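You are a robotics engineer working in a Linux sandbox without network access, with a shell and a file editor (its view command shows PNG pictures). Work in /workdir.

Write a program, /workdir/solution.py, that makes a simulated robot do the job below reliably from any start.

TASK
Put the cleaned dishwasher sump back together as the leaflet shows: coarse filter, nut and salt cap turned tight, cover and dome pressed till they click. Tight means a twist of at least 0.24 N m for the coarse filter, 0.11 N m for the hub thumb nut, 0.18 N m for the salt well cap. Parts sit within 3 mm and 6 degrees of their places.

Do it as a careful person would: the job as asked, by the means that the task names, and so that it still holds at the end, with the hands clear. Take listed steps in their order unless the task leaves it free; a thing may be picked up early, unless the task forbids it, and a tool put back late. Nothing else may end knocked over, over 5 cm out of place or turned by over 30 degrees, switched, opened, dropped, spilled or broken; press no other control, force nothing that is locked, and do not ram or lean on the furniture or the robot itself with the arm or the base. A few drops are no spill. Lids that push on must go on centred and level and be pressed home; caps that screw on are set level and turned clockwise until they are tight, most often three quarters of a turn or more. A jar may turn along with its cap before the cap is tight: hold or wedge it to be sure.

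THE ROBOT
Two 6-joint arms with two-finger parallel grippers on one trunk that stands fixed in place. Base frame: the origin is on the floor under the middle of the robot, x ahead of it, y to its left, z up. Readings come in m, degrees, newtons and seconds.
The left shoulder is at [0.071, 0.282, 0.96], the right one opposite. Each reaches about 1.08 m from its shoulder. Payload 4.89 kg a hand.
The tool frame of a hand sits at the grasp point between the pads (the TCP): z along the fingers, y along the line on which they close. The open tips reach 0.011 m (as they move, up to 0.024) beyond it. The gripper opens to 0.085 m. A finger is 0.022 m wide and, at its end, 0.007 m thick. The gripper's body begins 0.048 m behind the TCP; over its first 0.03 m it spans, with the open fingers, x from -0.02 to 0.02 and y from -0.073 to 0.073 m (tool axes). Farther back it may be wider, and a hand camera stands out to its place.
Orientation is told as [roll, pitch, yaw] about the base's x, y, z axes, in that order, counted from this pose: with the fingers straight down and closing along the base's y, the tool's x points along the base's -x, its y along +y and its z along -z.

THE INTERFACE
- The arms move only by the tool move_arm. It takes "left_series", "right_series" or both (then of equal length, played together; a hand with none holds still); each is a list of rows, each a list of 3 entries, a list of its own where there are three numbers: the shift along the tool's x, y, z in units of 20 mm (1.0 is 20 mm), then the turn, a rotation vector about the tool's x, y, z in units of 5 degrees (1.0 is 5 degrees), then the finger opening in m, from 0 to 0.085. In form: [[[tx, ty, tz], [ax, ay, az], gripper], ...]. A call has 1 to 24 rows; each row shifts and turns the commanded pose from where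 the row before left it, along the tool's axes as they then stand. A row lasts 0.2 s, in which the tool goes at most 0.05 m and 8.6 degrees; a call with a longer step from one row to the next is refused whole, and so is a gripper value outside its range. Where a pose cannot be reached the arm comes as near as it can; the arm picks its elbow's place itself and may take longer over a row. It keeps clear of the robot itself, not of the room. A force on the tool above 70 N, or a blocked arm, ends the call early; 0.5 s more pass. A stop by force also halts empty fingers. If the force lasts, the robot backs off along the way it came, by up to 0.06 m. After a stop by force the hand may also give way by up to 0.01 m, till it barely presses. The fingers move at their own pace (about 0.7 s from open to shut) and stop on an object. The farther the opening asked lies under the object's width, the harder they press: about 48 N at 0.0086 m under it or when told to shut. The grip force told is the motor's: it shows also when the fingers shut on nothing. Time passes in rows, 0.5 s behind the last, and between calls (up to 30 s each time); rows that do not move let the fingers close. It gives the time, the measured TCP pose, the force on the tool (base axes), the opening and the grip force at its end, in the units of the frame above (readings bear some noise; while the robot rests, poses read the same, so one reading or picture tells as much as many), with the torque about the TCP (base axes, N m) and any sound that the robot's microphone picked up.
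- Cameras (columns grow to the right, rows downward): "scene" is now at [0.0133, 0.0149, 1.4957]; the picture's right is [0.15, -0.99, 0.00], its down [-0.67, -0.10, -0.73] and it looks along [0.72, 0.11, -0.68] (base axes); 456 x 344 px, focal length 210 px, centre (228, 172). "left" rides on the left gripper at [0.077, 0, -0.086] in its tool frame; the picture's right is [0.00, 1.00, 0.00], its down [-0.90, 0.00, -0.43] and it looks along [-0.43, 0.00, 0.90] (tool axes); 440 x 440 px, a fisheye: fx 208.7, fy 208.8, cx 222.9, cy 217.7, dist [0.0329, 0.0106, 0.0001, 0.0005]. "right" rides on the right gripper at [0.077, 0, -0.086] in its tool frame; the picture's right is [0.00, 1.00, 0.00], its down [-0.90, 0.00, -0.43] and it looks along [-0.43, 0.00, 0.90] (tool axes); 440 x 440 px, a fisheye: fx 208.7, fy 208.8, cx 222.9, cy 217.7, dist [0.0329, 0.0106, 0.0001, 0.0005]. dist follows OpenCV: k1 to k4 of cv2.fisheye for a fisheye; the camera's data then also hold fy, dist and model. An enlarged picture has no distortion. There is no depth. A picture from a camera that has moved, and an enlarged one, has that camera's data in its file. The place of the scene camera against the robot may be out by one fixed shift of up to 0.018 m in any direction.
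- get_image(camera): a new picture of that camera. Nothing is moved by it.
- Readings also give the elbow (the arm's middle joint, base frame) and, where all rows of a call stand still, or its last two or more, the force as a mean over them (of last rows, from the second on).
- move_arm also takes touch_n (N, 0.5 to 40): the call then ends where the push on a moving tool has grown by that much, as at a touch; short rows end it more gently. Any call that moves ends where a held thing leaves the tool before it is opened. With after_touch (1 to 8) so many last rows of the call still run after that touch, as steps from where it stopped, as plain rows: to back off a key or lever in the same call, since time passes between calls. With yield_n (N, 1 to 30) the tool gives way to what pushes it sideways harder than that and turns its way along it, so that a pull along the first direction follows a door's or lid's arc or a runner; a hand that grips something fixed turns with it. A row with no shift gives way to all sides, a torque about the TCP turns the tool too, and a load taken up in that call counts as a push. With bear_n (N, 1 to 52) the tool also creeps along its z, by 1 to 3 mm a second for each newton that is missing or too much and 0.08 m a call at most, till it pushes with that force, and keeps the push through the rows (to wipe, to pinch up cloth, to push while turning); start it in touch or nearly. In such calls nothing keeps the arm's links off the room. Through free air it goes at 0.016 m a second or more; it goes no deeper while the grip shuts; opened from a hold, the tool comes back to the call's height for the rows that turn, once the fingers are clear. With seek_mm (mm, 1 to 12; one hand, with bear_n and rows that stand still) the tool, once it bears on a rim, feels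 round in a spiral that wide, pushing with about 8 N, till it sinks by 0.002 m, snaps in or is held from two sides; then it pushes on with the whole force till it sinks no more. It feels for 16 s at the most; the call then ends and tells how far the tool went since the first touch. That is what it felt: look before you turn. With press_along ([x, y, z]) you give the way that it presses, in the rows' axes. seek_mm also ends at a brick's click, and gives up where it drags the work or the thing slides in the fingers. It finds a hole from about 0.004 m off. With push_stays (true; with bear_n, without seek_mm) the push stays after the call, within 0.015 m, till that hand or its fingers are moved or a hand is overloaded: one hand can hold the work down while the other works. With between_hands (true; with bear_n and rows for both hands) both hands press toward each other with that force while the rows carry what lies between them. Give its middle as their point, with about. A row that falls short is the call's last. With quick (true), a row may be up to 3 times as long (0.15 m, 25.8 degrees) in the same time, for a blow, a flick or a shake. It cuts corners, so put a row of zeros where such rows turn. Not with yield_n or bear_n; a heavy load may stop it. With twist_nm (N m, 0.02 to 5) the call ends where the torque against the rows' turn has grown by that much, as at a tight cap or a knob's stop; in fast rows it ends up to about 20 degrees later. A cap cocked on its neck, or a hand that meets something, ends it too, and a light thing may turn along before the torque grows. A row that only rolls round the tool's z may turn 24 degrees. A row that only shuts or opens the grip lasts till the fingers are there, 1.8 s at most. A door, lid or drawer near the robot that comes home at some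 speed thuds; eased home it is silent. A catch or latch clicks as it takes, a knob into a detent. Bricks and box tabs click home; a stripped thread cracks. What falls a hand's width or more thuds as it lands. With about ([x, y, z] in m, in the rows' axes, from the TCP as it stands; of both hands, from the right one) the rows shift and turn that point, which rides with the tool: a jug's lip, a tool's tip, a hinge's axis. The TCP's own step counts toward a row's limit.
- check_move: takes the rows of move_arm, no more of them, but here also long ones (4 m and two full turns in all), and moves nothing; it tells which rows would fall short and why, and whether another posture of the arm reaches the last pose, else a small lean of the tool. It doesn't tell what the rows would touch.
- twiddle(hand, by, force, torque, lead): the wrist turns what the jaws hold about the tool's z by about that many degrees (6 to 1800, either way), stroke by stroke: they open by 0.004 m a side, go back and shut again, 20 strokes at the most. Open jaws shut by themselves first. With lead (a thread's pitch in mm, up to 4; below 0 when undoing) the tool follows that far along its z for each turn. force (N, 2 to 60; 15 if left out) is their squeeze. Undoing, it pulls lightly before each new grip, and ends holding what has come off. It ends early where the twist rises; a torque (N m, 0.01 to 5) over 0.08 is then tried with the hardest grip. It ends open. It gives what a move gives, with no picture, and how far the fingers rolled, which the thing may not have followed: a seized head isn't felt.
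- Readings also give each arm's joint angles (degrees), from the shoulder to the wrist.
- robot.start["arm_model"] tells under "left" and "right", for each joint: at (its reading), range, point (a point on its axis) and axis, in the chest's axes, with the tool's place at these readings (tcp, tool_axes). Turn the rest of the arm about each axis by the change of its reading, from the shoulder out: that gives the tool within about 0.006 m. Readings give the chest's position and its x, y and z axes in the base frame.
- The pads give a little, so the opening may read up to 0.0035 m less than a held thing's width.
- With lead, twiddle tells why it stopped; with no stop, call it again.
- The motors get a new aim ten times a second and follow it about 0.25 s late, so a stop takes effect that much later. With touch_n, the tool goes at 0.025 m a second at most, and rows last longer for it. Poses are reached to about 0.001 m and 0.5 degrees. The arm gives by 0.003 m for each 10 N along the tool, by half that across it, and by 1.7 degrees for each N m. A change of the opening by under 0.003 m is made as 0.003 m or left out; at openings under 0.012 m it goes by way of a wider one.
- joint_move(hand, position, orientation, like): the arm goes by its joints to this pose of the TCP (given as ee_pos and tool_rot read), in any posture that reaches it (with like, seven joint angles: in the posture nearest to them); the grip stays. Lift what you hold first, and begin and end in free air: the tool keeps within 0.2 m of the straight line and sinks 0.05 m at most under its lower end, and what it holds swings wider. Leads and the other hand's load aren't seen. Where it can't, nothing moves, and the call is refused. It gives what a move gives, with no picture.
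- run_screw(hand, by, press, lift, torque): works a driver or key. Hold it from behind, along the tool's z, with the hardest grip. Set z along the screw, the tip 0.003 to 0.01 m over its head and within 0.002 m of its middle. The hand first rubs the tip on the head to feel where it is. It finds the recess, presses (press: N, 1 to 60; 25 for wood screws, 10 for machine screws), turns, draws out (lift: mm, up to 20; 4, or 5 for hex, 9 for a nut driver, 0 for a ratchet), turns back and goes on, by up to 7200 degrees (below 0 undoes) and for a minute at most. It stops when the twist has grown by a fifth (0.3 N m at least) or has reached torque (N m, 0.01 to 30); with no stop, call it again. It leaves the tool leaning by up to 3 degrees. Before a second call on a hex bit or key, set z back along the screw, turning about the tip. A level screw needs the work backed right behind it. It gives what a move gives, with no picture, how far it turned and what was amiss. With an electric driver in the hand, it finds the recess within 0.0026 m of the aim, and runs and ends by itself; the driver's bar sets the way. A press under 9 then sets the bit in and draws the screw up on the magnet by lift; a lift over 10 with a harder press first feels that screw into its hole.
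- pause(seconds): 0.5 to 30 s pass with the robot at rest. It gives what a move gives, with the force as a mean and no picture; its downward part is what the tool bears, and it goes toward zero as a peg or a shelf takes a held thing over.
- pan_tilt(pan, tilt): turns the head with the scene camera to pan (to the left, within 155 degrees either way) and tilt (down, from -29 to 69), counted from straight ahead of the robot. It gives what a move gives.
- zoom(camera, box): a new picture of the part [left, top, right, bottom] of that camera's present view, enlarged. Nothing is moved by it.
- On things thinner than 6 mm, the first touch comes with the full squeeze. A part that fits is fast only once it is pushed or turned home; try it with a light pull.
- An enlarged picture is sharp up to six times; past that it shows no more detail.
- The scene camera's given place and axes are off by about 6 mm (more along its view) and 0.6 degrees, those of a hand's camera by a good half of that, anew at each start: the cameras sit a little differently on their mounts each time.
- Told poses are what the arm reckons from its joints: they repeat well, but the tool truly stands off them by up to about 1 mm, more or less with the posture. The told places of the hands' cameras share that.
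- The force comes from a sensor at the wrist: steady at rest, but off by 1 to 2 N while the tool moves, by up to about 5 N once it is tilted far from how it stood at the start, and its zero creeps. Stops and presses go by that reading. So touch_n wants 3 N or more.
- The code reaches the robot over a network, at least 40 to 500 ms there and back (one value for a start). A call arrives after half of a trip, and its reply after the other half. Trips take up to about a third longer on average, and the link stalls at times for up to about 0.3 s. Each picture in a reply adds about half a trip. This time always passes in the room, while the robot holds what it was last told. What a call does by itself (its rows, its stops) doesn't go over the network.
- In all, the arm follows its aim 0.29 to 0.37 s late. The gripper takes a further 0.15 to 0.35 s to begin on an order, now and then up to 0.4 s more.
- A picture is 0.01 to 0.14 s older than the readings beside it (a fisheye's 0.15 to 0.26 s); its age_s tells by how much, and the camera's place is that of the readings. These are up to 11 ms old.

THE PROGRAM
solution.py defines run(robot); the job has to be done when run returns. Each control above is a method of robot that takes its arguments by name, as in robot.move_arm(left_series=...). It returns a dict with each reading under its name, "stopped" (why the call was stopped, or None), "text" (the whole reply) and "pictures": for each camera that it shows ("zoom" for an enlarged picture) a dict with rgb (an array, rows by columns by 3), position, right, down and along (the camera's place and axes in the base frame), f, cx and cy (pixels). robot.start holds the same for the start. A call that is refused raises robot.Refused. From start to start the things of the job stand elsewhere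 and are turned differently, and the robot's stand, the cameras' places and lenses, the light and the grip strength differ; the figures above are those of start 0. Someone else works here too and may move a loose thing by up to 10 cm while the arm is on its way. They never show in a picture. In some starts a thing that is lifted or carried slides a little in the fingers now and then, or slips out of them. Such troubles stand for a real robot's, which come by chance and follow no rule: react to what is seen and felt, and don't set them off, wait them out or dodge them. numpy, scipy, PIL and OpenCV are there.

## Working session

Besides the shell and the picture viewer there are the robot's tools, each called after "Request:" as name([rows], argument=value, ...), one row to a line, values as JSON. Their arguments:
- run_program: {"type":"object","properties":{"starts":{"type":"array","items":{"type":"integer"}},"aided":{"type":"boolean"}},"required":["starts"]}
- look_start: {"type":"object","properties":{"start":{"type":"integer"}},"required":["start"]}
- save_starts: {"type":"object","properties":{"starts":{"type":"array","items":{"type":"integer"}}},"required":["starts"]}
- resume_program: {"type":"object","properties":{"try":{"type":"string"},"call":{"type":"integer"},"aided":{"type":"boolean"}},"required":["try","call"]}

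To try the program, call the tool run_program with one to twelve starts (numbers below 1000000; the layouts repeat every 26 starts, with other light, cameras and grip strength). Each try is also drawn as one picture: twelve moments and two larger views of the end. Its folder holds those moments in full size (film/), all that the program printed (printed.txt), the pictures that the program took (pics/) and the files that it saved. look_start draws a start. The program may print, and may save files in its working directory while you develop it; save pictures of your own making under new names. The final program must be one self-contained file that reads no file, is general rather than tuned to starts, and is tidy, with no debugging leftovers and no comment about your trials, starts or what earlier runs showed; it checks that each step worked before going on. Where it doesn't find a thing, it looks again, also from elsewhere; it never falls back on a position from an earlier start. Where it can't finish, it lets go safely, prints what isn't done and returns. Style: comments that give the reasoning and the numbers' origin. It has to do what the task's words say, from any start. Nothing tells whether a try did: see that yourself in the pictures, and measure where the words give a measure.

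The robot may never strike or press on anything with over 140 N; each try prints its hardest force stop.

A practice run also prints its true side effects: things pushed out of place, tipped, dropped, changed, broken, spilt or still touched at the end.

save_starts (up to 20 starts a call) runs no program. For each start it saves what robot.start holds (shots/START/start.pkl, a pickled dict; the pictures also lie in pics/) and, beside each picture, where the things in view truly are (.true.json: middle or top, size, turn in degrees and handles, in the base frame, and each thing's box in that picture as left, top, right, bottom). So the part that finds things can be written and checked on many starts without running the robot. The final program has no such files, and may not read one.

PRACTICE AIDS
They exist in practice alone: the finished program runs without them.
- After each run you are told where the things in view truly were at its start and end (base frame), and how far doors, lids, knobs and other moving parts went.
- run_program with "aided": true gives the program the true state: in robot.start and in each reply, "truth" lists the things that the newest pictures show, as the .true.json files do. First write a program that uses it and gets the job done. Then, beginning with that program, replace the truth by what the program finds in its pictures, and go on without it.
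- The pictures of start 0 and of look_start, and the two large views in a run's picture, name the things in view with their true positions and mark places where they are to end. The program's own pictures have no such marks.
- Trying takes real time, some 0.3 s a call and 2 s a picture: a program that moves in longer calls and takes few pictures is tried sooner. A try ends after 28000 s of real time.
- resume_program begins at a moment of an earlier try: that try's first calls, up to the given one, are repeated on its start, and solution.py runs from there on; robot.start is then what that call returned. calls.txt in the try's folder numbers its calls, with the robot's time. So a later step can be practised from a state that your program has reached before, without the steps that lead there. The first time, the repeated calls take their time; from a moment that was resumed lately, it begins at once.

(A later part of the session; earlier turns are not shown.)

```bash
cd /workdir && cat src/d_body.py src/e_arm.py
```

```text
# ------------------------------------------------------------ arms and hands
# Link lengths, offsets and joint ranges are those of robot.start["arm_model"];
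# the gripper's outline was measured in pictures from the other hand.

FINGERS_DOWN = np.diag([-1.0, 1.0, -1.0, 1.0])
UPPER_ARM, FOREARM, WRIST_SIDE, WRIST_AHEAD, WRIST_TO_TCP = 0.425, 0.392, 0.134, 0.1, 0.242
# The elbow keeps a bend of 10 degrees, and each joint a few degrees of its range in hand.
JOINT_LOW = np.array([-168, -94, 10, -63, -167, -171])
JOINT_HIGH = np.array([168, 110, 160, 270, 167, 171])


def tip_reach(gap):
    """How far the fingertips stand beyond the TCP: they swing on links 57.5 mm long."""
    return math.sqrt(0.0575 ** 2 - (gap / 2 - 0.0055) ** 2) - 0.033


def finger_boxes(gap):
    """Corners (tool frame) of boxes that cover the fingers with a little to spare."""
    inner, tip = gap / 2 / MM, tip_reach(gap) / MM
    boxes = [((-12, 12), (inner - 0.7, inner + 9), (tip - 39, tip + 1)),
             ((-10, 10), (inner + 7, inner + 15), (tip - 45, tip - 5)),
             ((-21, 21), (inner - 1, inner + 35), (tip - 60, tip - 37)),
             ((-21, 21), (0, 78), (-70, -44))]
    return [np.array(list(itertools.product(*box))) * [1, side, 1] * MM for box in boxes for side in (1, -1)]


def hand_spheres(gap, play=0.0):
    """Spheres (x, y, z, radius) that cover the hand while each finger opens by `play` more."""
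    inner, tip = gap / 2 / MM, tip_reach(gap) / MM
    pad, back = inner + 7.5 + play / MM, inner + 14 + play / MM
    finger = [(x, y, tip, 0.7) for x in np.linspace(-11, 11, 7) for y in (inner + 0.7, (inner + pad) / 2, pad)]
    finger += [(x, y, tip - up, 0.7) for x in (-11, 0, 11) for y in (inner + 0.7, pad) for up in (6, 13, 21, 30)]
    finger += [(x, back, tip - up, 0.7) for x in (-8, 0, 8) for up in (6, 14, 24, 34)]
    finger += [(x, y, z, 13) for x in (-8, 8) for y, z in ((inner + 13, tip - 48), (back + 10, tip - 52))]
    finger += [(0, (back + 70) / 2, -50, 15), (0, 60, -66, 16), (0, 58, -82, 18), (0, 24, -70, 26)]
    body = [(0, 0, -70, 26), (0, 0, -120, 44), (0, 0, -155, 44), (0, 0, -190, 44),
            (81, 0, -98, 24), (-43, 0, -94, 22), (-43, 0, -110, 22)]
    return np.r_[finger, np.array(finger) * [1, -1, 1, 1], body] * MM


class Linkage:
    """Forward and inverse kinematics of one arm; joints are six angles in degrees."""

    def __init__(self, side):
        self.sign = 1 if side == "left" else -1
        self.shoulder = np.array([0.06, 0.42 * self.sign, 0.96])

    def frames(self, joints):
        """Frames at the shoulder, the elbow, the forearm's end, the wrist and the TCP."""
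        s, q = self.sign, np.moveaxis(joints, -1, 0)
        shoulder = shift(*self.shoulder) @ turn("z", -s * q[0]) @ turn("y", q[1])
        elbow = shoulder @ shift(z=UPPER_ARM) @ turn("y", q[2])
        end = elbow @ shift(z=FOREARM) @ turn("y", -q[3])
        wrist = end @ shift(WRIST_AHEAD, -s * WRIST_SIDE) @ turn("x", s * (q[4] - 90))
        return shoulder, elbow, end, wrist, wrist @ turn("z", s * q[5]) @ FINGERS_DOWN @ shift(z=WRIST_TO_TCP)

    def tool(self, joints):
        return self.frames(joints)[-1]

    def posture(self, joints):
        """Whether the arm reaches back over its shoulder, and whether its wrist is flipped."""
        wrist = self.frames(joints)[3][:3, 3] - self.shoulder
        return bool(wrist @ turn("z", -self.sign * joints[0])[:3, 0] < 0), bool(joints[4] < 0)

    def solve(self, tools, posture):
        """Joint angles for the tool poses in that posture, and which of them are within range."""
        s, (backward, flipped) = self.sign, posture
        wrist = tools[..., :3, 3] - WRIST_TO_TCP * tools[..., :3, 2] - self.shoulder
        away = np.hypot(wrist[..., 0], wrist[..., 1])
        aside = s * np.degrees(np.arcsin(np.minimum(WRIST_SIDE / away, 1)))
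        azimuth = np.degrees(np.arctan2(wrist[..., 1], wrist[..., 0])) + (180 - aside if backward else aside)
        m = turn("z", -azimuth) @ tools @ FINGERS_DOWN
        pitch = np.degrees(np.arctan2(m[..., 0, 2], m[..., 2, 2])) + 180 * flipped
        swing = np.degrees(np.arcsin(np.clip(-m[..., 1, 2], -1, 1)))
        roll = np.degrees(np.arctan2(m[..., 1, 0], m[..., 1, 1])) + 180 * flipped
        ahead = np.sqrt(np.maximum(away ** 2 - WRIST_SIDE ** 2, 0)) * (-1 if backward else 1) \
            - WRIST_AHEAD * np.cos(np.radians(pitch))
        above = wrist[..., 2] + WRIST_AHEAD * np.sin(np.radians(pitch))
        bend = np.arccos(np.clip((ahead ** 2 + above ** 2 - UPPER_ARM ** 2 - FOREARM ** 2)
                                 / (2 * UPPER_ARM * FOREARM), -1, 1))
        lift = np.degrees(np.arctan2(ahead, above)
                          - np.arctan2(FOREARM * np.sin(bend), UPPER_ARM + FOREARM * np.cos(bend)))
        joints = np.stack([wrap(-s * azimuth), lift, np.degrees(bend), wrap(lift + np.degrees(bend) - pitch - 105) + 105,
                           wrap(90 + s * (180 - swing if flipped else swing)), wrap(s * roll)], -1)
        # Near a straight wrist, or with the wrist over the shoulder, small steps need wild joint motion.
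        regular = (np.abs(swing) < 70) & (away > WRIST_SIDE + 0.04)
        return joints, regular & np.all((joints > JOINT_LOW) & (joints < JOINT_HIGH), -1)

    def spheres(self, joints):
        """Centres and radii of spheres that cover the arm from its upper arm to its wrist."""
        shoulder, elbow, end, wrist, _ = self.frames(joints)
        inward = -self.sign
        links = [(shoulder, [(0, 0.135 * inward, z, 0.056) for z in (0.15, 0.25, 0.35)]),
                 (elbow, [(0, y * inward, 0, 0.06) for y in (-0.003, 0.07, 0.15)]
                  + [(0, -0.003 * inward, z, r) for z, r in zip(np.arange(1, 12) * 0.032, (0.058, 0.055, 0.05, *[0.044] * 8))]),
                 (end, [(0, y * inward, 0, 0.05) for y in (-0.01, 0.06, 0.134)] + [(-0.03, 0.134 * inward, 0, 0.05)]),
                 (wrist, [(0, 0, 0.02, 0.05), (0, 0, -0.03, 0.05)])]
        centres = np.concatenate([apply(link, np.array(rows)[:, :3]) for link, rows in links], -2)
        return centres, np.array([row[3] for _, rows in links for row in rows])


ROW_SHIFT, ROW_TURN = 0.045, 8.0    # just under what one row may do
ROWS_PER_CALL = 24
TRAVEL_MARGIN = 10 * MM             # the arm lags and cuts corners by about this much at speed
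LINK_MARGIN = 12 * MM               # the links feel no touch, and the room is known to some 5 mm
EFFORT = np.array([2.0, 2.0, 1.2, 1.0, 1.0, 1.0])   # time that a degree of each joint costs


class Spheres:
    """An obstacle made of spheres: the other arm."""

    def __init__(self, centres, radii):
        self.centres, self.radii = centres, radii

    def distance(self, points, reach):
        low, high = (self.centres - self.radii[:, None]).min(0), (self.centres + self.radii[:, None]).max(0)
        near = np.max(np.maximum(low - points, points - high), -1) < reach
        result = np.full(near.shape, np.inf)
        result[near] = (np.linalg.norm(points[near][:, None] - self.centres, axis=2) - self.radii).min(1)
        return result


def pose_steps(start, end, step, degrees=ROW_TURN):
    """Poses along the straight way to end, no farther apart than step and degrees."""
    way = offset(start, end)
    count = max(1, math.ceil(max(np.linalg.norm(way[:3]) / step, np.degrees(np.linalg.norm(way[3:])) / degrees)))
    return list(nudged(start, np.outer(np.arange(1, count + 1) / count, way)))


def joint_steps(start, end, step):
    count = max(1, math.ceil(np.max(np.abs(end - start) * EFFORT) / step))
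    return start + np.outer(np.arange(1, count + 1) / count, end - start)


def find_path(start, goal, is_free, rounds=400):
    """Joint waypoints from start to goal: straight, else in an arch, else by two random trees."""
    def open_way(a, b):
        return is_free(joint_steps(a, b, 2.0)).all()

    if open_way(start, goal):
        return [goal]
    for up in (2, 4, 7, 11, 16):
        # Shoulder and wrist turning alike lift the tool without tilting it.
        lift = np.array([0, up, 0, up, 0, 0]) * -np.sign(start[1] + start[2] / 2)
        for way in ([start, start + lift, goal + lift, goal], [start, (start + goal) / 2 + lift, goal]):
            if all(open_way(a, b) for a, b in zip(way, way[1:])):
                return way[1:]
    trees = [[(start, None)], [(goal, None)]]

    def grow(tree, toward):
        nearest = min(tree, key=lambda node: np.linalg.norm((node[0] - toward) * EFFORT))
        steps = joint_steps(nearest[0], toward, 2.0)
        free = int(np.cumprod(is_free(steps)).sum())
        if free:
            tree.append((steps[free - 1], nearest))
        return (tree[-1] if free else nearest), free == len(steps)

    for i in range(rounds):
        spread = RANDOM.choice([8, 20, 20 + 100 * i / rounds]) / EFFORT
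        sample = start + RANDOM.random() * (goal - start) + RANDOM.normal(size=6) * spread
        node, _ = grow(trees[i % 2], np.clip(sample, JOINT_LOW + 1, JOINT_HIGH - 1))
        other, joined = grow(trees[1 - i % 2], node[0])
        if joined:
            halves = [[], []]
            for half, link in zip(halves, (node, other)[::1 - 2 * (i % 2)]):
                while link:
                    half.append(link[0])
                    link = link[1]
            way = halves[0][::-1] + halves[1]
            for _ in range(40):
                # Cut corners between random points of the way.
                a, b = sorted(RANDOM.integers(len(way) - 1, size=2))
                p, q = (way[k] + RANDOM.choice([0, RANDOM.random(), 1]) * (way[k + 1] - way[k]) for k in (a, b))
                if b > a and open_way(p, q):
                    way = way[:a + 1] + [p, q] + way[b + 1:]
            kept = [start]
            while len(way) > 1:
                way = way[next((k for k in range(len(way) - 1, 1, -1) if open_way(way[0], way[k])), 1):]
                kept.append(way[0])
            return kept[1:]
    return None


class Arm:
    """One arm with its hand and camera: readings, straight moves, and travel round obstacles."""

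    def __init__(self, robot, side, scene):
        self.robot, self.side, self.scene = robot, side, scene
        self.linkage = Linkage(side)
        self.sounds = []
        self.read(robot.start)
        self.opening = min(self.gap, 0.085)
        self.lens = robot.start["pictures"][side]
        self.camera_in_tool = inverse(self.pose) @ frame(
            np.stack([self.lens[k] for k in ("right", "down", "along")], 1), self.lens["position"])
        self.mount = np.eye(4)      # how the camera truly sits against its told place
        self.cast = np.zeros(2)     # its colour cast
        self.calibrated = False
        self.parked = False
        self.held, self.in_hand = None, None    # the part in the fingers, and its pose in the tool frame

    def read(self, reply):
        def value(name):
            return np.array(reply[f"{self.side}_{name}"], float)

        turned = Rotation.from_euler("xyz", value("tool_rot"), degrees=True).as_matrix()
        self.pose = frame(turned, value("ee_pos")) @ FINGERS_DOWN
        self.joints = np.delete(value("joint angles"), 2)   # the third of the seven is a dummy
        self.posture = self.linkage.posture(self.joints)
        self.force, self.torque = value("contact_force"), value("ft_torque")
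        self.gap, self.squeeze = float(value("finger_gap")), float(value("finger_force"))
        self.sounds += [line for line in reply["text"].splitlines() if line.startswith("heard")]

    # ---- moving

    def follow(self, poses, rest=0, **options):
        """Goes through the poses, a row each. Returns why it was stopped, or None."""
        poses = list(poses) + [None] * rest
        self.parked = False
        for first in range(0, len(poses), ROWS_PER_CALL):
            rows, last = [], self.pose
            for pose in poses[first:first + ROWS_PER_CALL]:
                step = np.zeros(6) if pose is None else offset(np.eye(4), inverse(last) @ pose)
                parts = math.ceil(max(np.linalg.norm(step[:3]) / 0.049, np.degrees(np.linalg.norm(step[3:])) / 8.5, 1))
                step, last = step / parts, last if pose is None else pose
                rows.append([(step[:3] / 0.02).tolist(), (np.degrees(step[3:]) / 5).tolist(), self.opening])
            reply = self.robot.move_arm(**{f"{self.side}_series": rows}, **options)
            self.read(reply)
            if reply["stopped"]:
                return reply["stopped"]
        return None

    def rest(self, rows=2, **options):
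        return self.follow([], rest=rows, **options)

    def set_opening(self, opening):
        """The fingers need up to 0.75 s to begin and 0.7 s for their whole way."""
        self.opening = float(np.clip(opening, 0, 0.085))
        self.rest(5)

    def move(self, *targets, step=0.02):
        poses = []
        for target in targets:
            poses += pose_steps(poses[-1] if poses else self.pose, target, step, 5.0)
        return self.follow(poses, rest=1)

    def settle(self, target):
        """Takes out what is left after a move, which is up to a millimetre."""
        for _ in range(3):
            miss = offset(self.pose, target)
            if np.linalg.norm(miss[:3]) < 0.35 * MM and np.degrees(np.linalg.norm(miss[3:])) < 0.35:
                break
            self.move(target, step=0.008)

    def feel(self, target, newtons=5.0, step=0.005):
        """Goes straight toward the target till it touches something. Returns how far short it stayed."""
        start = self.pose
        self.follow(pose_steps(start, target, step), touch_n=newtons)
        return float((target[:3, 3] - self.pose[:3, 3]) @ unit(target[:3, 3] - start[:3, 3]))

    def pressing(self, newtons):
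        """Options for move_arm that push straight down, however the tool leans."""
        return {"bear_n": newtons, "press_along": (-self.pose[2, :3]).tolist()}

    def as_obstacle(self):
        centres, radii = self.linkage.spheres(self.joints)
        hand = apply(self.pose, np.array([[0, 0, -0.02], [0.02, 0, -0.09], [0, 0, -0.17]]))
        return Spheres(np.r_[centres, hand], np.r_[radii, 0.08, 0.09, 0.05] + 0.03)

    def clearance(self, joints, hand, things, reach=0.01):
        """The least gap between the things and the hand's spheres or the arm's links, for each set of joints."""
        result = np.full(len(joints), reach)
        links, thickness = self.linkage.spheres(joints)
        bodies = [(apply(self.linkage.tool(joints), hand[:, :3]), hand[:, 3], things),
                  (links, thickness + LINK_MARGIN, self.scene.room + [t for t in things if isinstance(t, Spheres)])]
        for centres, radii, obstacles in bodies:
            low, high = centres.min((0, 1)), centres.max((0, 1))
            for thing in obstacles:
                if isinstance(thing, Thing):
                    away = np.maximum(np.maximum(low - thing.centre(), thing.centre() - high), 0)
                    if np.linalg.norm(away) > thing.shape.radius + radii.max() + reach:
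                        continue
                result = np.minimum(result, (thing.distance(centres, radii + reach) - radii).min(1))
        return result

    def travel_room(self, joints):
        """Clearance beyond the margin that travel at speed needs, with whatever the hand holds."""
        hand = hand_spheres(min(self.gap, self.opening), abs(self.gap - self.opening) / 2)
        hand = hand[(hand[:, 3] > MM) | (np.arange(len(hand)) % 3 == 0)]
        if self.held:
            points = apply(self.in_hand, self.held.shape.edges[::4, 0])
            hand = np.r_[hand, np.c_[points, np.zeros(len(points))]]
        return self.clearance(joints, hand + [0, 0, 0, TRAVEL_MARGIN], self.scene.in_way_of_travel(self))

    def way_out(self, joints):
        """From a tight spot: small joint steps, each the one that gains most room."""
        moves = np.array(list(itertools.product((0, 1, -1), repeat=5)))
        moves = np.c_[unit(moves), np.zeros(len(moves))] * 2 / EFFORT
        way = [joints]
        while len(way) < 40 and self.travel_room(way[-1][None])[0] < 0:
            best = np.argmax(self.travel_room(way[-1] + moves) - 0.05 * MM * np.count_nonzero(moves, 1))
            if best == 0:
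                break
            way.append(way[-1] + moves[best])
        return way

    def plan(self, goal, rounds=400):
        """Joint waypoints from here to the goal, or None."""
        first, last = self.way_out(self.joints), self.way_out(goal)
        allowed = min(0, *self.travel_room(np.array([first[-1], last[-1]])))

        def is_free(joints):
            # The tool must not swing up, and no row may ask for a straight wrist.
            steady = (self.linkage.tool(joints)[:, 2, 2] < -0.2) & (np.abs(np.abs(joints[:, 4]) - 90) < 70)
            return steady & (self.travel_room(joints) >= allowed)

        way = find_path(first[-1], last[-1], is_free, rounds) if allowed > -TRAVEL_MARGIN / 2 else None
        return way and first[1:] + way + last[-2::-1]

    def travel(self, target, make_way=True):
        """Goes to a pose in free air along a planned way."""
        if make_way:
            self.scene.make_way_for(self)
        goal, reachable = self.linkage.solve(target, self.posture)
        way = self.plan(goal) if reachable else None
        if way is None:
            raise Trouble(f"no free way for the {self.side} arm")
        poses = [self.pose]
        for a, b in zip([self.joints] + way, way):
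            fine = self.linkage.tool(joint_steps(a, b, 0.4))
            for pose, ahead in zip(fine, fine[1:]):
                turned = np.degrees(np.arccos(np.clip((np.sum(poses[-1][:3, :3] * ahead[:3, :3]) - 1) / 2, -1, 1)))
                if np.linalg.norm(ahead[:3, 3] - poses[-1][:3, 3]) > ROW_SHIFT or turned > ROW_TURN:
                    poses.append(pose)
            poses += [fine[-1]] * (1 + (len(fine) > 10))    # a still row keeps the corner from being cut
        # The arm needs a second to come to rest, and a picture is up to 0.26 s older than its told place.
        stopped = self.follow(poses[1:], rest=3)
        miss = offset(self.pose, target)
        if stopped or np.linalg.norm(miss[:3]) > 8 * MM or np.degrees(np.linalg.norm(miss[3:])) > 4:
            raise Trouble(f"the {self.side} arm did not get through ({stopped or 'fell short'})")

    # ---- looking

    def zoom(self, point, half):
        """An enlarged picture that reaches `half` metres to each side of the point."""
        lens = self.lens
        local = apply(inverse(self.pose @ self.camera_in_tool @ self.mount), point[None])[0]
        # The window in the plain picture; enlarging more than six times shows no more detail.
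        reach = max(math.atan2(half, np.linalg.norm(local)), math.radians(10))
        low, high = (np.tan(np.clip(np.arctan2(local[:2], local[2]) + side * reach, -0.95, 0.95)) for side in (-1, 1))
        corners = np.array([[low, [low[0], high[1]]], [[high[0], low[1]], high]])
        # Its corners in the fisheye picture.
        angle = np.arctan(np.linalg.norm(corners, axis=2, keepdims=True))
        bent = angle * (1 + sum(k * angle ** (2 * i + 2) for i, k in enumerate(lens["dist"])))
        uv = np.clip([lens["cx"], lens["cy"]] + lens["f"] * bent * unit(corners), 0, lens["rgb"].shape[1::-1])
        box = uv[0, :, 0].max(), uv[:, 0, 1].max(), uv[1, :, 0].min(), uv[:, 1, 1].min()
        return View(self.robot.zoom(camera=self.side, box=[round(v) for v in box])["pictures"]["zoom"], self)

    def stations(self, point, half, distance, slant, unlike=(), ignore=()):
        """Tool poses from which the camera has a free view of the point, the handiest first, with their costs.

        They favour that distance and slant from straight above, and differ from the views in `unlike`.
        """
        azimuth, lean, factor, roll = (a.ravel() for a in np.meshgrid(
            np.arange(0, 360, 30) + RANDOM.uniform(0, 30), (4, 14, 24, 34, 44, 54), (1, 1.2, 1.5, 1.9),
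            np.arange(0, 360, 20) + RANDOM.uniform(0, 20)))
        # The fingertips show from 6 degrees under the picture's middle, so the point is kept above it.
        above = np.clip(np.degrees(np.arctan2(half, distance * factor)) - 3, 4, 24)
        cameras = shift(*point) @ turn("z", azimuth) @ turn("y", lean) @ shift(z=distance * factor) \
            @ FINGERS_DOWN @ turn("z", roll) @ turn("x", -above)
        tools = cameras @ inverse(self.camera_in_tool)
        joints, ok = self.linkage.solve(tools, self.posture)
        cost = np.max(np.abs(joints - self.joints) * EFFORT, 1) / 90 + ((lean - slant) / 15) ** 2 + 2 * (factor - 1)
        for view in unlike:
            apart = angle_between(cameras[:, :3, 3] - point, view.camera[:3, 3] - point)
            cost += 5 * np.exp(-(apart / 28) ** 2)
            if not self.calibrated:
                # Only different rolls tell a shifted camera from a shifted pan.
                cost += 4 * np.exp(-(angle_between(cameras[:, :3, 0], view.camera[:3, 0]) / 45) ** 2)
        order = np.flatnonzero(ok & (tools[:, 2, 2] < -0.55))
        order = order[np.argsort(cost[order])]
        probes = point + np.r_[[[0, 0, 0]], ring_of_points(min(0.4 * half / MM, 25), 0, 4)]
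        blockers = [thing for thing in self.scene.solid_things() if thing not in ignore]
        for batch in np.array_split(order, len(order) // 40 + 1):
            for i in batch[self.travel_room(joints[batch]) >= 0] if len(batch) else ():
                eye = cameras[i, :3, 3]
                ray = point + np.outer(np.linspace(0, 1, 8), eye - point)
                if not hidden(probes, eye, blockers).any() \
                        and self.scene.other(self).as_obstacle().distance(ray, 0.05).min() > 0:
                    yield tools[i], cost[i]

    def look(self, point, half, distance, slant, unlike=(), ignore=()):
        self.scene.make_way_for(self)
        for tool, _ in itertools.islice(self.stations(point, half, distance, slant, unlike, ignore), 3):
            try:
                self.travel(tool)
            except Trouble:
                continue
            return self.zoom(point, half)
        raise Trouble(f"the {self.side} camera gets no free view")
```

```bash
cd /workdir && cat src/f_scene.py
```

```text
# --------------------------------------------------------------------- scene

FOUND = 0.5     # fit quality from which a thing counts as seen; wrong matches stay well under it
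LOOSE = uncertainty(4, 4, 12, 12)
LEVEL = uncertainty(4, 0.3, 0.2, 8)


class Scene:
    """What is known of the room, the pan and the parts, and the looking that keeps it up to date."""

    def __init__(self, robot):
        self.board, self.pan, self.screen, self.parts = make_board(), make_pan(), make_screen(), make_parts()
        self.room = []
        self.arms = [Arm(robot, side, self) for side in ("right", "left")]
        # Travel stays over the tallest loose part (70 mm), wherever one may have been put meanwhile.
        self.clutter = Thing("clutter", Shape().box(-1000, 1000, -2000, 2000, -700, 72), shift(1.5, 0, BOARD_TOP))
        self.trunk = Thing("trunk", Shape().box(-300, 200, -520, 520, 0, 1060).box(-300, 150, -160, 160, 0, 1650),
                           np.eye(4))

    def other(self, arm):
        return self.arms[arm is self.arms[0]]

    def solid_things(self, without=None):
        return [thing for thing in (self.pan, *self.parts) if thing.pose is not None and thing is not without]

    def in_way_of_hand(self, without=None):
        return self.room + [self.trunk] + [self.board] * (self.board.pose is not None) + self.solid_things(without)

    def in_way_of_travel(self, arm):
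        return self.in_way_of_hand(arm.held) + [self.clutter, self.other(arm).as_obstacle()]

    def make_way_for(self, arm):
        if self.other(arm).calibrated:
            self.park(self.other(arm))

    def park(self, arm):
        """Takes an arm out to its own side, where it hides nothing and touches nothing."""
        if arm.parked:
            return
        sign = arm.linkage.sign
        spots = [shift(x, sign * y, z) @ turn("z", yaw) @ turn("y", lean) @ FINGERS_DOWN
                 for y in (0.62, 0.52, 0.42) for lean in (0, 25, -25) for z in (1.02, 1.1, 0.95)
                 for x in (0.6, 0.7, 0.8, 0.9, 0.5) for yaw in (0,)]
        joints, ok = arm.linkage.solve(np.array(spots), arm.posture)
        for i in np.flatnonzero(ok & (arm.travel_room(joints) > 5 * MM))[:3]:
            with suppress(Trouble):
                arm.travel(spots[i], make_way=False)
                break
        arm.parked = True

    def support(self, points):
        """Height of whatever lies under the points: table, board, or the pan and what sits in it."""
        own = apply(inverse(self.board.pose), points)
        on_board = np.all((own[:, :2] > self.board.shape.low[:2]) & (own[:, :2] < self.board.shape.high[:2]), 1)
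        top = self.board.pose[2, 3]
        height = np.where(on_board, top, top + self.board.shape.low[2])
        levels = top + np.arange(1, 135, 2) * MM
        near = np.flatnonzero(np.linalg.norm(points[:, :2] - self.pan.pose[:2, 3], axis=1) < 0.19)
        column = np.stack(np.broadcast_arrays(points[near, :1], points[near, 1:2], levels), -1)
        for thing in [self.pan] + [part for part in self.parts if part.seated]:
            inside = thing.distance(column, 0.0) < 0
            height[near] = np.maximum(height[near], (inside * (levels + MM)).max(1, initial=0))
        return height

    def resting(self, part, spots, attitudes):
        """The part in each attitude, with its middle over each spot and its lowest edge on the support."""
        centred = attitudes @ shift(*-part.shape.middle)
        outline = np.r_[part.shape.edges[:, 0], [[0, 0, 0]]]
        centred = raised(centred, -apply(centred, outline)[..., 2].min(1))
        return combine(shift(spots[:, 0], spots[:, 1], self.support(spots)), centred)

    def attitudes(self, part, step, odd=False):
        """The ways a part may lie, in turns that move its ends by about step. Odd ones are rarer."""
        yaws = turn("z", np.linspace(0, 360, max(8, round(5 * part.shape.radius / step)), endpoint=False))
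        if not part.round:
            flat = yaws[:len(yaws) // len(part.spins) + 1]
            return combine(flat, turn("y", np.array([-6, 6]))) if odd else flat
        tall = bool(part.shape.high[2] > 50 * MM)
        ways = [np.eye(4)[None]] * (not odd) + [combine(yaws, turn("y", part.lying))] * (tall != odd)
        if odd:
            ways += [combine(yaws[::2], turn("y", 27))] + [turn("y", np.array([180]))] * (not part.reversible)
        return np.concatenate(ways)

    # ---- board, pan and cameras

    def set_board(self, pose):
        self.board.pose = pose
        self.room = make_room(pose) + [self.screen]
        self.clutter.pose = pose @ shift(0.7)

    def set_pan(self, pose):
        for part in self.parts:
            if part.seated:
                part.pose = pose @ inverse(self.pan.pose) @ part.pose
        self.pan.pose = pose

    def find_board_and_pan(self):
        """From high up with the right hand, whose elbow has nothing in its way."""
        arm, views = self.arms[0], []
        for x, y, z, yaw in ((0.64, -0.1, 1.14, 0), (0.7, -0.22, 1.1, 25), (0.55, -0.15, 1.2, -20)):
            arm.travel(shift(x, y, z) @ turn("z", yaw) @ FINGERS_DOWN)
            views = [arm.zoom(np.array([0.82, side, TABLE_TOP]), 0.36) for side in (-0.2, 0.22)]
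            around = shift(0.85, 0.03, BOARD_TOP)
            boards = search(self.board, combine(around, grid(0.15, 0.3, 0.015), turn("z", np.arange(-20, 21, 2.5))),
                            views, 0.015, lean=0.1, lift=0.3)
            board = best_fit(self.board, boards, views, uncertainty(20, 5, 0.5, 3))
            pan = self.search_pan(around, views, 0.2, 0.35)
            if board.quality > 0.3 and pan.quality > 0.3:
                self.set_board(shift(*board.pose[:2, 3], BOARD_TOP) @ turn("z", heading(board.pose)))
                self.screen.pose = self.board.pose @ SCREEN_NEAR
                self.pan.pose = shift(*pan.pose[:2, 3], BOARD_TOP) @ turn("z", heading(pan.pose))
                return views
        raise Trouble("board and pan are not to be seen")

    def find_screen(self):
        """The left elbow may start within millimetres of the screen, so the right hand measures it first."""
        arm, views = self.arms[0], []
        corner = apply(self.screen.pose, np.array([[0.05, 0, 0.05]]))[0]
        # From over the left arm, and rolled so that the fingers are not in the way.
        for x, z in ((0.33, 1.48), (0.53, 1.46), (0.68, 1.36)):
            with suppress(Trouble):
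                arm.travel(shift(x, 0, z) @ turn("z", 95) @ turn("y", -66) @ turn("z", 65) @ FINGERS_DOWN)
                views.append(arm.zoom(corner, 0.18))
        guesses = search(self.screen, combine(grid(0.05, 0.06, 0.006), self.screen.pose), views, 0.006, lean=0, lift=0)
        seen = best_fit(self.screen, guesses, views, uncertainty(10, 3, 0.2, 0.3), widths=(4, 3, 2, 2, 1.5, 1.5, 1, 1))
        # One view alone does not tell how far off it is.
        if len(views) < 2 or seen.quality < 0.6 * FOUND:
            raise Trouble("the screen beside the left arm is not to be seen")
        self.screen.pose = seen.pose
        return seen

    def search_pan(self, around, views, half_x, half_y):
        poses = combine(shift(*around[:3, 3]), grid(half_x, half_y, 0.016), turn("z", np.arange(0, 360, 6)))
        # The pan's outline is nearly the same when turned half round, so both ways are tried in detail.
        found = search(self.pan, poses, views, 0.014, keep=3, lean=0.2, lift=0.4)
        found += search(self.pan, combine(found[0], turn("z", 180), grid(0.01, 0.01, 0.005)), views, 0.008,
                        keep=1, lean=0.2, lift=0.4) if found else []
        return best_fit(self.pan, found, views, uncertainty(10, 6, 1, 3), others=[p for p in self.parts if p.seated])

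    def calibrate(self, arm, count):
        """Finds how the camera sits on its hand, from pictures of the pan taken at different rolls and slants.

        The told place is off by up to a centimetre in the picture; the parts have 1 to 2 mm of play.
        """
        views, sightings, start = [], [], self.pan.pose
        for i in range(2 * count):
            distance, slant = ((0.3, 12), (0.2, 32), (0.3, 35))[i % 3]
            point = apply(self.pan.pose, np.array([[0.07 * (-1) ** i, -0.02, 0.06]]))[0]
            views.append(arm.look(point, 0.4 * distance, distance, slant, unlike=views, ignore=[self.pan]))
            guesses = search(self.pan, combine(self.pan.pose, grid(0.02, 0.02, 0.004)), views[-1:], 0.006,
                             keep=1, lean=0.4)
            seen = best_fit(self.pan, guesses, views[-1:], uncertainty(5, 5, 1, 1))
            if seen.quality > FOUND:
                seen = fit(self.pan, seen.pose, views[-1:], uncertainty(10, 10, 2, 2), widths=(0.6, 0.5, 0.4, 0.4))
                sightings.append((views[-1], inverse(views[-1].camera) @ seen.pose, seen.information))
                self.adjust(arm, sightings, start)
            if len(sightings) == count:
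                break
        if len(sightings) < 2:
            raise Trouble(f"the {arm.side} camera does not make out the pan")
        chroma = []
        for view, _, _ in sightings:
            row, column, ok = view.lookup(view.project(apply(self.pan.pose, self.pan.core)))
            chroma += list((view.image[row, column][:, [0, 2]] - view.image[row, column][:, 1:2])[ok])
        # The pan's deck is a slightly blue grey.
        arm.cast, arm.calibrated = np.median(chroma, 0) - [-0.01, 0.02], True

    def adjust(self, arm, sightings, start):
        """Least squares for the pan's pose and the camera's mount, from the pan as each picture showed it."""
        trusted = self.other(arm).calibrated
        for _ in range(3):
            # The mount is off by some 4 mm and 0.4 degrees; the pan stands level.
            normal, pull = np.zeros((12, 12)), np.zeros(12)
            normal[:6, :6] = uncertainty(0.5, 0.5, 0.03, 0.1) if trusted else uncertainty(30, 5, 0.03, 10)
            normal[6:, 6:] = uncertainty(5, 5, 0.5, 0.5)
            pull[:6] = normal[:6, :6] @ offset(self.pan.pose, start)
            pull[6:] = normal[6:, 6:] @ offset(arm.mount, np.eye(4))
            for view, relative, information in sightings:
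                seen = view.camera @ relative
                slopes = np.c_[np.eye(6), -np.stack([offset(seen, view.told @ nudged(arm.mount, 1e-5 * axis) @ relative)
                                                     for axis in np.eye(6)], 1) / 1e-5]
                # The told tool poses are themselves off by some 0.3 mm, differently in each posture.
                weight = np.linalg.inv(np.linalg.inv(information + np.eye(6))
                                       + np.linalg.inv(uncertainty(0.3, 0.3, 0.05, 0.05)))
                normal += slopes.T @ weight @ slopes
                pull += slopes.T @ weight @ offset(self.pan.pose, seen)
            step = np.linalg.solve(normal, pull)
            self.pan.pose, arm.mount = nudged(self.pan.pose, step[:6]), nudged(arm.mount, step[6:])

    def refresh_pan(self, view):
        """Takes the pan's place from this picture; says whether it still stands about where it stood."""
        others = self.solid_things(self.pan)
        seen = fit(self.pan, self.pan.pose, [view], uncertainty(2, 0.4, 0.05, 0.7), others=others)
        if seen.quality < FOUND:
            guesses = search(self.pan, combine(self.pan.pose, grid(0.008, 0.008, 0.004)), [view], 0.004, keep=1,
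                             lean=0, lift=0)
            seen = best_fit(self.pan, guesses, [view], uncertainty(2, 0.4, 0.05, 0.7), others=others)
        if seen.quality >= FOUND:
            self.set_pan(seen.pose)
        return seen.quality >= FOUND

    def relocate_pan(self):
        views = []
        for _ in range(3):
            views.append(self.look(self.pan.centre(), 0.26, 0.4, 20, unlike=views, ignore=self.solid_things()))
            seen = self.search_pan(self.pan.pose, views[-1:], 0.13, 0.13)
            if seen.quality > FOUND:
                self.set_pan(shift(*seen.pose[:2, 3], self.pan.pose[2, 3]) @ turn("z", heading(seen.pose)))
                return
        raise Trouble("the pan is not to be seen")

    # ---- parts

    def look(self, point, half, distance, slant, unlike=(), ignore=(), arm=None):
        """A view by the given arm, or by the one that is handier."""
        def cost(candidate):
            best = next(candidate.stations(point, half, distance, slant, unlike, ignore), (None, np.inf))[1]
            return best + 1.5 * candidate.parked + 3 * np.linalg.norm(point - candidate.linkage.shoulder)

        arms = [arm] if arm else sorted((a for a in self.arms if a.calibrated), key=cost)
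        for candidate in arms:
            try:
                return candidate.look(point, half, distance, slant, unlike, ignore)
            except Trouble:
                if candidate is arms[-1]:
                    raise

    def survey(self, slant=8):
        """Six overlapping pictures that cover the board and a hand's width of the table round it."""
        tiles = [(-0.1, 0.29), (0.11, 0.29), (-0.13, 0), (0.13, 0), (0.11, -0.29), (-0.1, -0.29)]
        views = []
        for point in apply(self.board.pose, np.c_[tiles, np.full(6, 0.02)]):
            try:
                views.append(self.look(point, 0.17, 0.34, slant, ignore=self.solid_things()))
            except Trouble:
                continue
        return views

    def candidates(self, part, views, around, half_x, half_y, step, odd=False, on_pan=False):
        """Fits of the part at the likeliest places in that rectangle, clear of what is known to be elsewhere."""
        spots = combine(around, grid(half_x, half_y, step))[:, :3, 3]
        spots = spots[apply(inverse(self.board.pose), spots)[:, 0] > self.room[0].shape.low[0]]    # on the table
        others = self.solid_things(part)
        probes = np.c_[spots[:, :2], self.support(spots) + 4 * MM]
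        if not on_pan:
            probes[:, 2] = self.board.pose[2, 3] + 4 * MM
        for thing in others:
            free = thing.distance(probes, 0.01) > (MM if thing is self.pan or thing.seated else 8 * MM)
            spots, probes = spots[free], probes[free]
        if len(spots) == 0:
            return []
        poses = self.resting(part, spots, self.attitudes(part, step, odd))
        freedom = 1.0 if odd else 0.3
        guesses = search(part, poses, views, step, 3 if part.colour in HUES else 6, freedom, freedom, others)
        fits = [self.settled(part, fit(part, pose, views, LOOSE, others=others), views) for pose in guesses]
        return [f for f in fits if overlap(part, f.pose[None], others)[0] < 4 * MM]

    def settled(self, part, free, views):
        """A part that seems to stand nearly level on the board or table does so exactly."""
        pose = free.pose
        if part.reversible and tilt(pose) > 90:
            pose = pose @ shift(z=part.shape.high[2]) @ turn("x", 180)
        floor = self.support(pose[None, :3, 3])[0]
        if tilt(pose) < (12 if part.round else 3) and abs(pose[2, 3] - floor) < 6 * MM:
            level = shift(*part.centre(pose)[:2], floor) @ turn("z", heading(pose)) @ shift(*-part.shape.middle[:2])
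            flat = fit(part, level, views, LEVEL, others=self.solid_things(part))
            if flat.quality > free.quality - 0.04:
                return flat
        return Fit(pose, free.quality, free.information)

    def find_parts(self):
        """First sight of all parts. The surest go first, so that look-alikes are left their own places."""
        views = self.survey()
        board = fit(self.board, shift(*self.board.pose[:2, 3], self.pan.pose[2, 3]) @ turn("z", heading(self.board.pose)),
                    views, uncertainty(10, 0.1, 0.01, 2), widths=(5, 4, 3, 2, 1.5, 1, 1), others=[self.pan])
        self.set_board(board.pose)
        for odd in (False, True):
            for part in sorted(self.parts, key=lambda p: (p.colour not in HUES, -p.shape.radius)):
                if part.pose is None:
                    found = self.candidates(part, views, self.board.pose, 0.23, 0.47, self.step_for(part), odd)
                    best = max(found, key=lambda f: f.quality, default=None)
                    if best and best.quality > FOUND:
                        part.pose = best.pose

    @staticmethod
    def step_for(part):
        """A search grid of a fifth of the part's size loses none of them."""
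        return float(np.clip(part.shape.radius / 5, 4 * MM, 9 * MM))

    def inspect(self, part):
        """Two close pictures from different sides. Says whether the part is where it was thought to be."""
        centre, views = part.centre(), []
        for _ in range(2):
            views.append(self.look(centre, part.shape.radius + 0.02, max(0.2, 2.4 * part.shape.radius), 24, unlike=views,
                                   ignore=[part, self.pan] if part.seated else [part],
                                   arm=views[0].arm if views else None))
        others = self.solid_things(part)
        guesses = search(part, combine(grid(0.006, 0.006, 0.003), part.pose), views, 4 * MM, keep=1)
        found = [self.settled(part, best_fit(part, guesses + [part.pose], views, LOOSE, others=others), views)]
        for odd in (False, True):
            if max(f.quality for f in found) < 0.75:
                found += self.candidates(part, views, shift(*centre), 0.02, 0.02, 4 * MM, odd, on_pan=True)
        best = max(found, key=lambda f: f.quality)
        if best.quality > FOUND:
            part.pose = best.pose
        return best.quality > FOUND

    def locate(self, part):
        """Makes sure of a part's pose: where it was last seen, then round there, then everywhere."""
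        last = None if part.pose is None else part.centre()
        if last is not None and self.inspect(part):
            return
        for attempt in range(0 if last is not None else 1, 4):
            part.pose = None
            if attempt == 0:
                views = []
                for _ in range(2):
                    views.append(self.look(last, 0.16, 0.32, 15, unlike=views, ignore=self.solid_things()))
                area = (shift(*last), 0.13, 0.13)
            else:
                views, area = self.survey(slant=(8, 25, 35)[attempt - 1]), (self.board.pose, 0.3, 0.55)
            self.drop_missing(views)
            for odd in (False, True):
                found = self.candidates(part, views, *area, self.step_for(part), odd, on_pan=True)
                for guess in sorted(found, key=lambda f: -f.quality)[:2]:
                    if guess.quality > 0.8 * FOUND:
                        part.pose = guess.pose
                        if self.inspect(part):
                            return
                        part.pose = None
        raise Trouble(f"the {part.name} is not to be found")

    def drop_missing(self, views):
        """Forgets loose parts that the pictures ought to show and don't, so that their places are searched too."""
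        for part in self.parts:
            if part.pose is not None and not part.seated:
                showing = [v for v in views if v.lookup(v.project(apply(part.pose, part.core)))[2].all()
                           and not hidden(part.centre()[None], v.camera[:3, 3], self.solid_things(part))[0]]
                if showing and fit(part, part.pose, showing, LOOSE, others=self.solid_things(part)).quality < 0.6 * FOUND:
                    part.pose = None
```

```bash
cd /workdir && cat dev/log.py dev/t_fing.py dev/t_survey.py tools/lib.py tools/f1.py tools/c10.py; ls runs; ls view | head -50; ls shots
```

```text
# ======== development harness ========
import pickle, time, traceback
np.set_printoptions(precision=2, suppress=True, linewidth=170)
VIEWS=[]; TRUTH={}; TAG=['']; CALLS=[0]; SC=[None]; NOW=[0]
_init=View.__init__
def _vi(self,picture,arm):
    _init(self,picture,arm); self.n=len(VIEWS); sc=arm.scene
    VIEWS.append(dict(picture=picture,side=arm.side,pose=arm.pose,gap=arm.gap,mount=arm.mount,cast=arm.cast,tag=TAG[0],truth=dict(TRUTH),call=CALLS[0],
        pan=sc.pan.pose,parts={p.name:(p.pose,p.seated) for p in sc.parts},held=arm.held and arm.held.name,in_hand=arm.in_hand))
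View.__init__=_vi
class Spy:
    def __init__(s,robot):
        s._r=robot; s.start=robot.start; s.Refused=robot.Refused; s.note(robot.start)
    def note(s,reply):
        t=reply.get('truth') or []
        if isinstance(t,dict): t=t.get('things',[])
        for x in t: TRUTH[x['name']]=x
        NOW[0]=reply.get('time_s',NOW[0])
    def __getattr__(s,name):
        f=getattr(s._r,name)
        def g(**k):
            r=f(**k); CALLS[0]+=1; s.note(r)
            side='left' if ('left_series' in k or k.get('hand')=='left') else 'right'
            extra=[l for l in r['text'].splitlines() if not l.startswith(('left_','right_','time_s','chest','head pan','truth','elbow'))]
            if name!='zoom':
                _print(CALLS[0],name,side,len(k.get(side+'_series',[])),{a:b for a,b in k.items() if not a.endswith('series') and a!='press_along'},'pos',r.get(side+'_ee_pos'),'rot',r.get(side+'_tool_rot'),'j',r.get(side+'_joint angles'),'F',r.get(side+'_contact_force'),'M',r.get(side+'_ft_torque'),'gap',r.get(side+'_finger_gap'),r.get(side+'_finger_force'),r.get('stopped') or '',' | '.join(extra)[:400],file=CL,flush=True)
            return r
        return g
TN={'spray arm':'short spray arm'}
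def true_of(part): return TRUTH.get(TN.get(part.name,part.name))
def pp(p): return 'None' if p is None else f"{p[:3,3]*1e3} yaw {heading(p):.1f} tilt {tilt(p):.1f}"
_print=print
OUT=open('trace.txt','w'); CL=open('moves.txt','w')
def say(*a):
    _print(f'[{CALLS[0]} {NOW[0]:.0f}s v{len(VIEWS)} c{time.process_time():.0f}]',*a,file=OUT,flush=True)
def dump(sc):
    pickle.dump(dict(views=VIEWS,pan=sc.pan.pose,board=sc.board.pose,truth=TRUTH,mounts={a.side:a.mount for a in sc.arms},casts={a.side:a.cast for a in sc.arms}),open('log.pkl','wb'))
_ti=Trouble.__init__
def _tr(self,*a):
    _ti(self,*a); say('TROUBLE',*a)
Trouble.__init__=_tr
def run(robot):
    sc=Scene(Spy(robot))
    try:
        TAG[0]='first'; sc.find_board_and_pan()
        for arm,n in zip(sc.arms,(6,6)):
            TAG[0]='cal'; sc.calibrate(arm,n); say(arm.side,offset(np.eye(4),arm.mount)*1e3,arm.cast,'pan',pp(sc.pan.pose))
            TAG[0]='fing'
            for o in (0.06,0.03,0.085):
                arm.set_opening(o); arm.rest(3); arm.zoom(apply(arm.pose,np.array([[0,0,tip_reach(o)-0.012]]))[0],o/2+0.02); say(arm.gap)
            if arm.side=='right':
                TAG[0]='screen'; f=sc.find_screen(); say('screen',f.quality,pp(f.pose))
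    except Exception: say(traceback.format_exc())
    finally: dump(sc)
def run(robot):
    sc=Scene(Spy(robot))
    try:
        TAG[0]='first'; sc.find_board_and_pan(); say('board',pp(sc.board.pose),'pan',pp(sc.pan.pose))
        for arm,n in zip(sc.arms,(6,5)):
            TAG[0]='cal'; sc.calibrate(arm,n); say(arm.side,offset(np.eye(4),arm.mount)*1e3,arm.cast,'pan',pp(sc.pan.pose))
            if n==6:
                TAG[0]='screen'; f=sc.find_screen(); say('screen',f.quality,pp(f.pose))
        TAG[0]='survey'; sc.survey()
        for p in sc.parts:
            t=true_of(p); TAG[0]=p.name; views=[]
            if t is None: say('no truth',p.name); continue
            try:
                for _ in range(2):
                    views.append(sc.look(np.array(t['centre']),p.shape.radius+0.02,max(0.2,2.4*p.shape.radius),24,unlike=views,arm=views[0].arm if views else None))
            except Trouble as e: say(p.name,e)
    except Exception: say(traceback.format_exc())
    finally: dump(sc)
import pickle,sys,time,glob,json
exec(''.join(open(f).read() for f in sorted(glob.glob('/workdir/src/[a-z]_*.py'))))
np.set_printoptions(precision=2,suppress=True,linewidth=170)
class FakeRobot:
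    def __init__(s,start): s.start=pickle.load(open(f'/workdir/shots/{start%26}/start.pkl','rb'))
def load(run,start=None):
    start=int(run.split('start')[1]) if start is None else start
    L=pickle.load(open(f'/workdir/runs/{run}/log.pkl','rb'))
    sc=Scene(FakeRobot(start if start%26<13 else 0)); arms={a.side:a for a in sc.arms}
    V=[]
    for d in L['views']:
        a=arms[d['side']]; a.pose,a.gap=d['pose'],d['gap']; v=View(d['picture'],a); v.d=d; V.append(v)
    return L,sc,V
def draw(view,items,scale=1.0,tag=''):
    im=view.rgb[:,:,::-1].astype(float); im=np.clip((im/np.percentile(im,99.5))**0.8*255,0,255).astype(np.uint8).copy()
    im=cv2.resize(im,None,fx=scale,fy=scale,interpolation=cv2.INTER_CUBIC if scale>1 else cv2.INTER_AREA)
    for thing,pose in items:
        if pose is None: continue
        eye=view.camera[:3,3]; p,t,w=thing.shape.outline(apply(inverse(pose),eye[None])); p=apply(pose,p[0]); ok=w[0]>0
        ok[ok]=~hidden(p[ok],eye,[Thing('',thing.shape,pose)])
        for u,v in (view.project(p[ok])+0.5)*scale-0.5:
            if abs(u)<5000 and abs(v)<5000: cv2.circle(im,(int(u*16),int(v*16)),10,(0,0,255),-1,cv2.LINE_AA,4)
    cv2.putText(im,str(tag),(5,18),0,0.55,(0,255,255),2)
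    return im
def mont(T,cols,name='a'):
    h=max(t.shape[0] for t in T); w=max(t.shape[1] for t in T)
    T=[cv2.copyMakeBorder(t,0,h-t.shape[0],0,w-t.shape[1],0) for t in T]
    while len(T)%cols: T.append(T[0]*0)
    cv2.imwrite(f'/workdir/view/{name}.png',np.vstack([np.hstack(T[i:i+cols]) for i in range(0,len(T),cols)]))
def pp(p): return f"{p[:3,3]*1e3} yaw {heading(p):.2f} tilt {tilt(p):.2f}"
TN={'spray arm':'short spray arm'}
def prep(run):
    L,sc,V=load(run)
    for a in sc.arms: a.mount=L['mounts'][a.side]; a.cast=L['casts'][a.side]; a.calibrated=True
    sc.pan.pose=L['pan']; sc.screen.pose=L['board']@SCREEN_NEAR; sc.set_board(shift(*L['board'][:2,3],L['pan'][2,3])@turn('z',heading(L['board'])))
    return L,sc,V
RUNS=['015_start26','015_start31','015_start36','015_start37','020_start38']
exec(open('/workdir/tools/lib.py').read())
L,sc,V=prep('021_start30'); T=[]
for v in [v for v in V if v.d['tag']=='fing'][:4]:
    im=np.clip((v.rgb[:,:,::-1]/255.)**0.5*255,0,255).astype(np.uint8).copy(); im=cv2.resize(im,None,fx=1.2,fy=1.2); print(v.rgb.shape,v.gap)
    g=v.gap/2; t=tip_reach(v.gap)
    for s in(1,-1):
        for p in itertools.product((-.011,.011),(s*g,s*(g+.007)),(t,t-.0375)):
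            u=(v.project(apply(v.tool,np.array([p])))[0]+.5)*1.2; cv2.circle(im,(int(u[0]),int(u[1])),2,(0,0,255),-1)
    T.append(im)
mont(T,2)
exec(open('/workdir/tools/lib.py').read())
T=[]
for run,b in(('021_start27',(.82,.03)),('021_start30',(.82,.13)),('020_start38',(.82,.03))):
    L,sc,V=prep(run); pose=shift(*b,0.749)@SCREEN_NEAR; vs=[v for v in V if v.d['tag']=='screen']
    print([(round(edge_score(sc.screen,pose[None],[v],0.004)[0],2),round(fit(sc.screen,pose,[v],uncertainty(10,3,.2,.3),widths=(4,3,2,2,1.5,1.5,1,1)).quality,2)) for v in vs])
    T+=[draw(v,[(sc.screen,pose)],0.7,run) for v in vs]
mont(T,3)
002_start1
003_start0
004_start3
005_start3
006_start3
007_start3
008_start2
008_start6
008_start9
009_start4
010_start4
011_start4
012_start4
013_start4
014_start4
015_start26
015_start27
015_start31
015_start36
015_start37
015_start38
016_start38
017_start38
018_start31
018_start38
019_start2
019_start5
019_start6
020_start27
020_start38
021_start27
021_start30
a.png
b.png
f_arm.png
f_cap.png
f_cover.png
f_dome.png
f_filter.png
f_float.png
f_nut.png
f_pipe.png
f_ring.png
f_seal.png
f_sieve.png
f_valve.png
0
1
10
11
12
2
3
4
5
6
7
8
9
```

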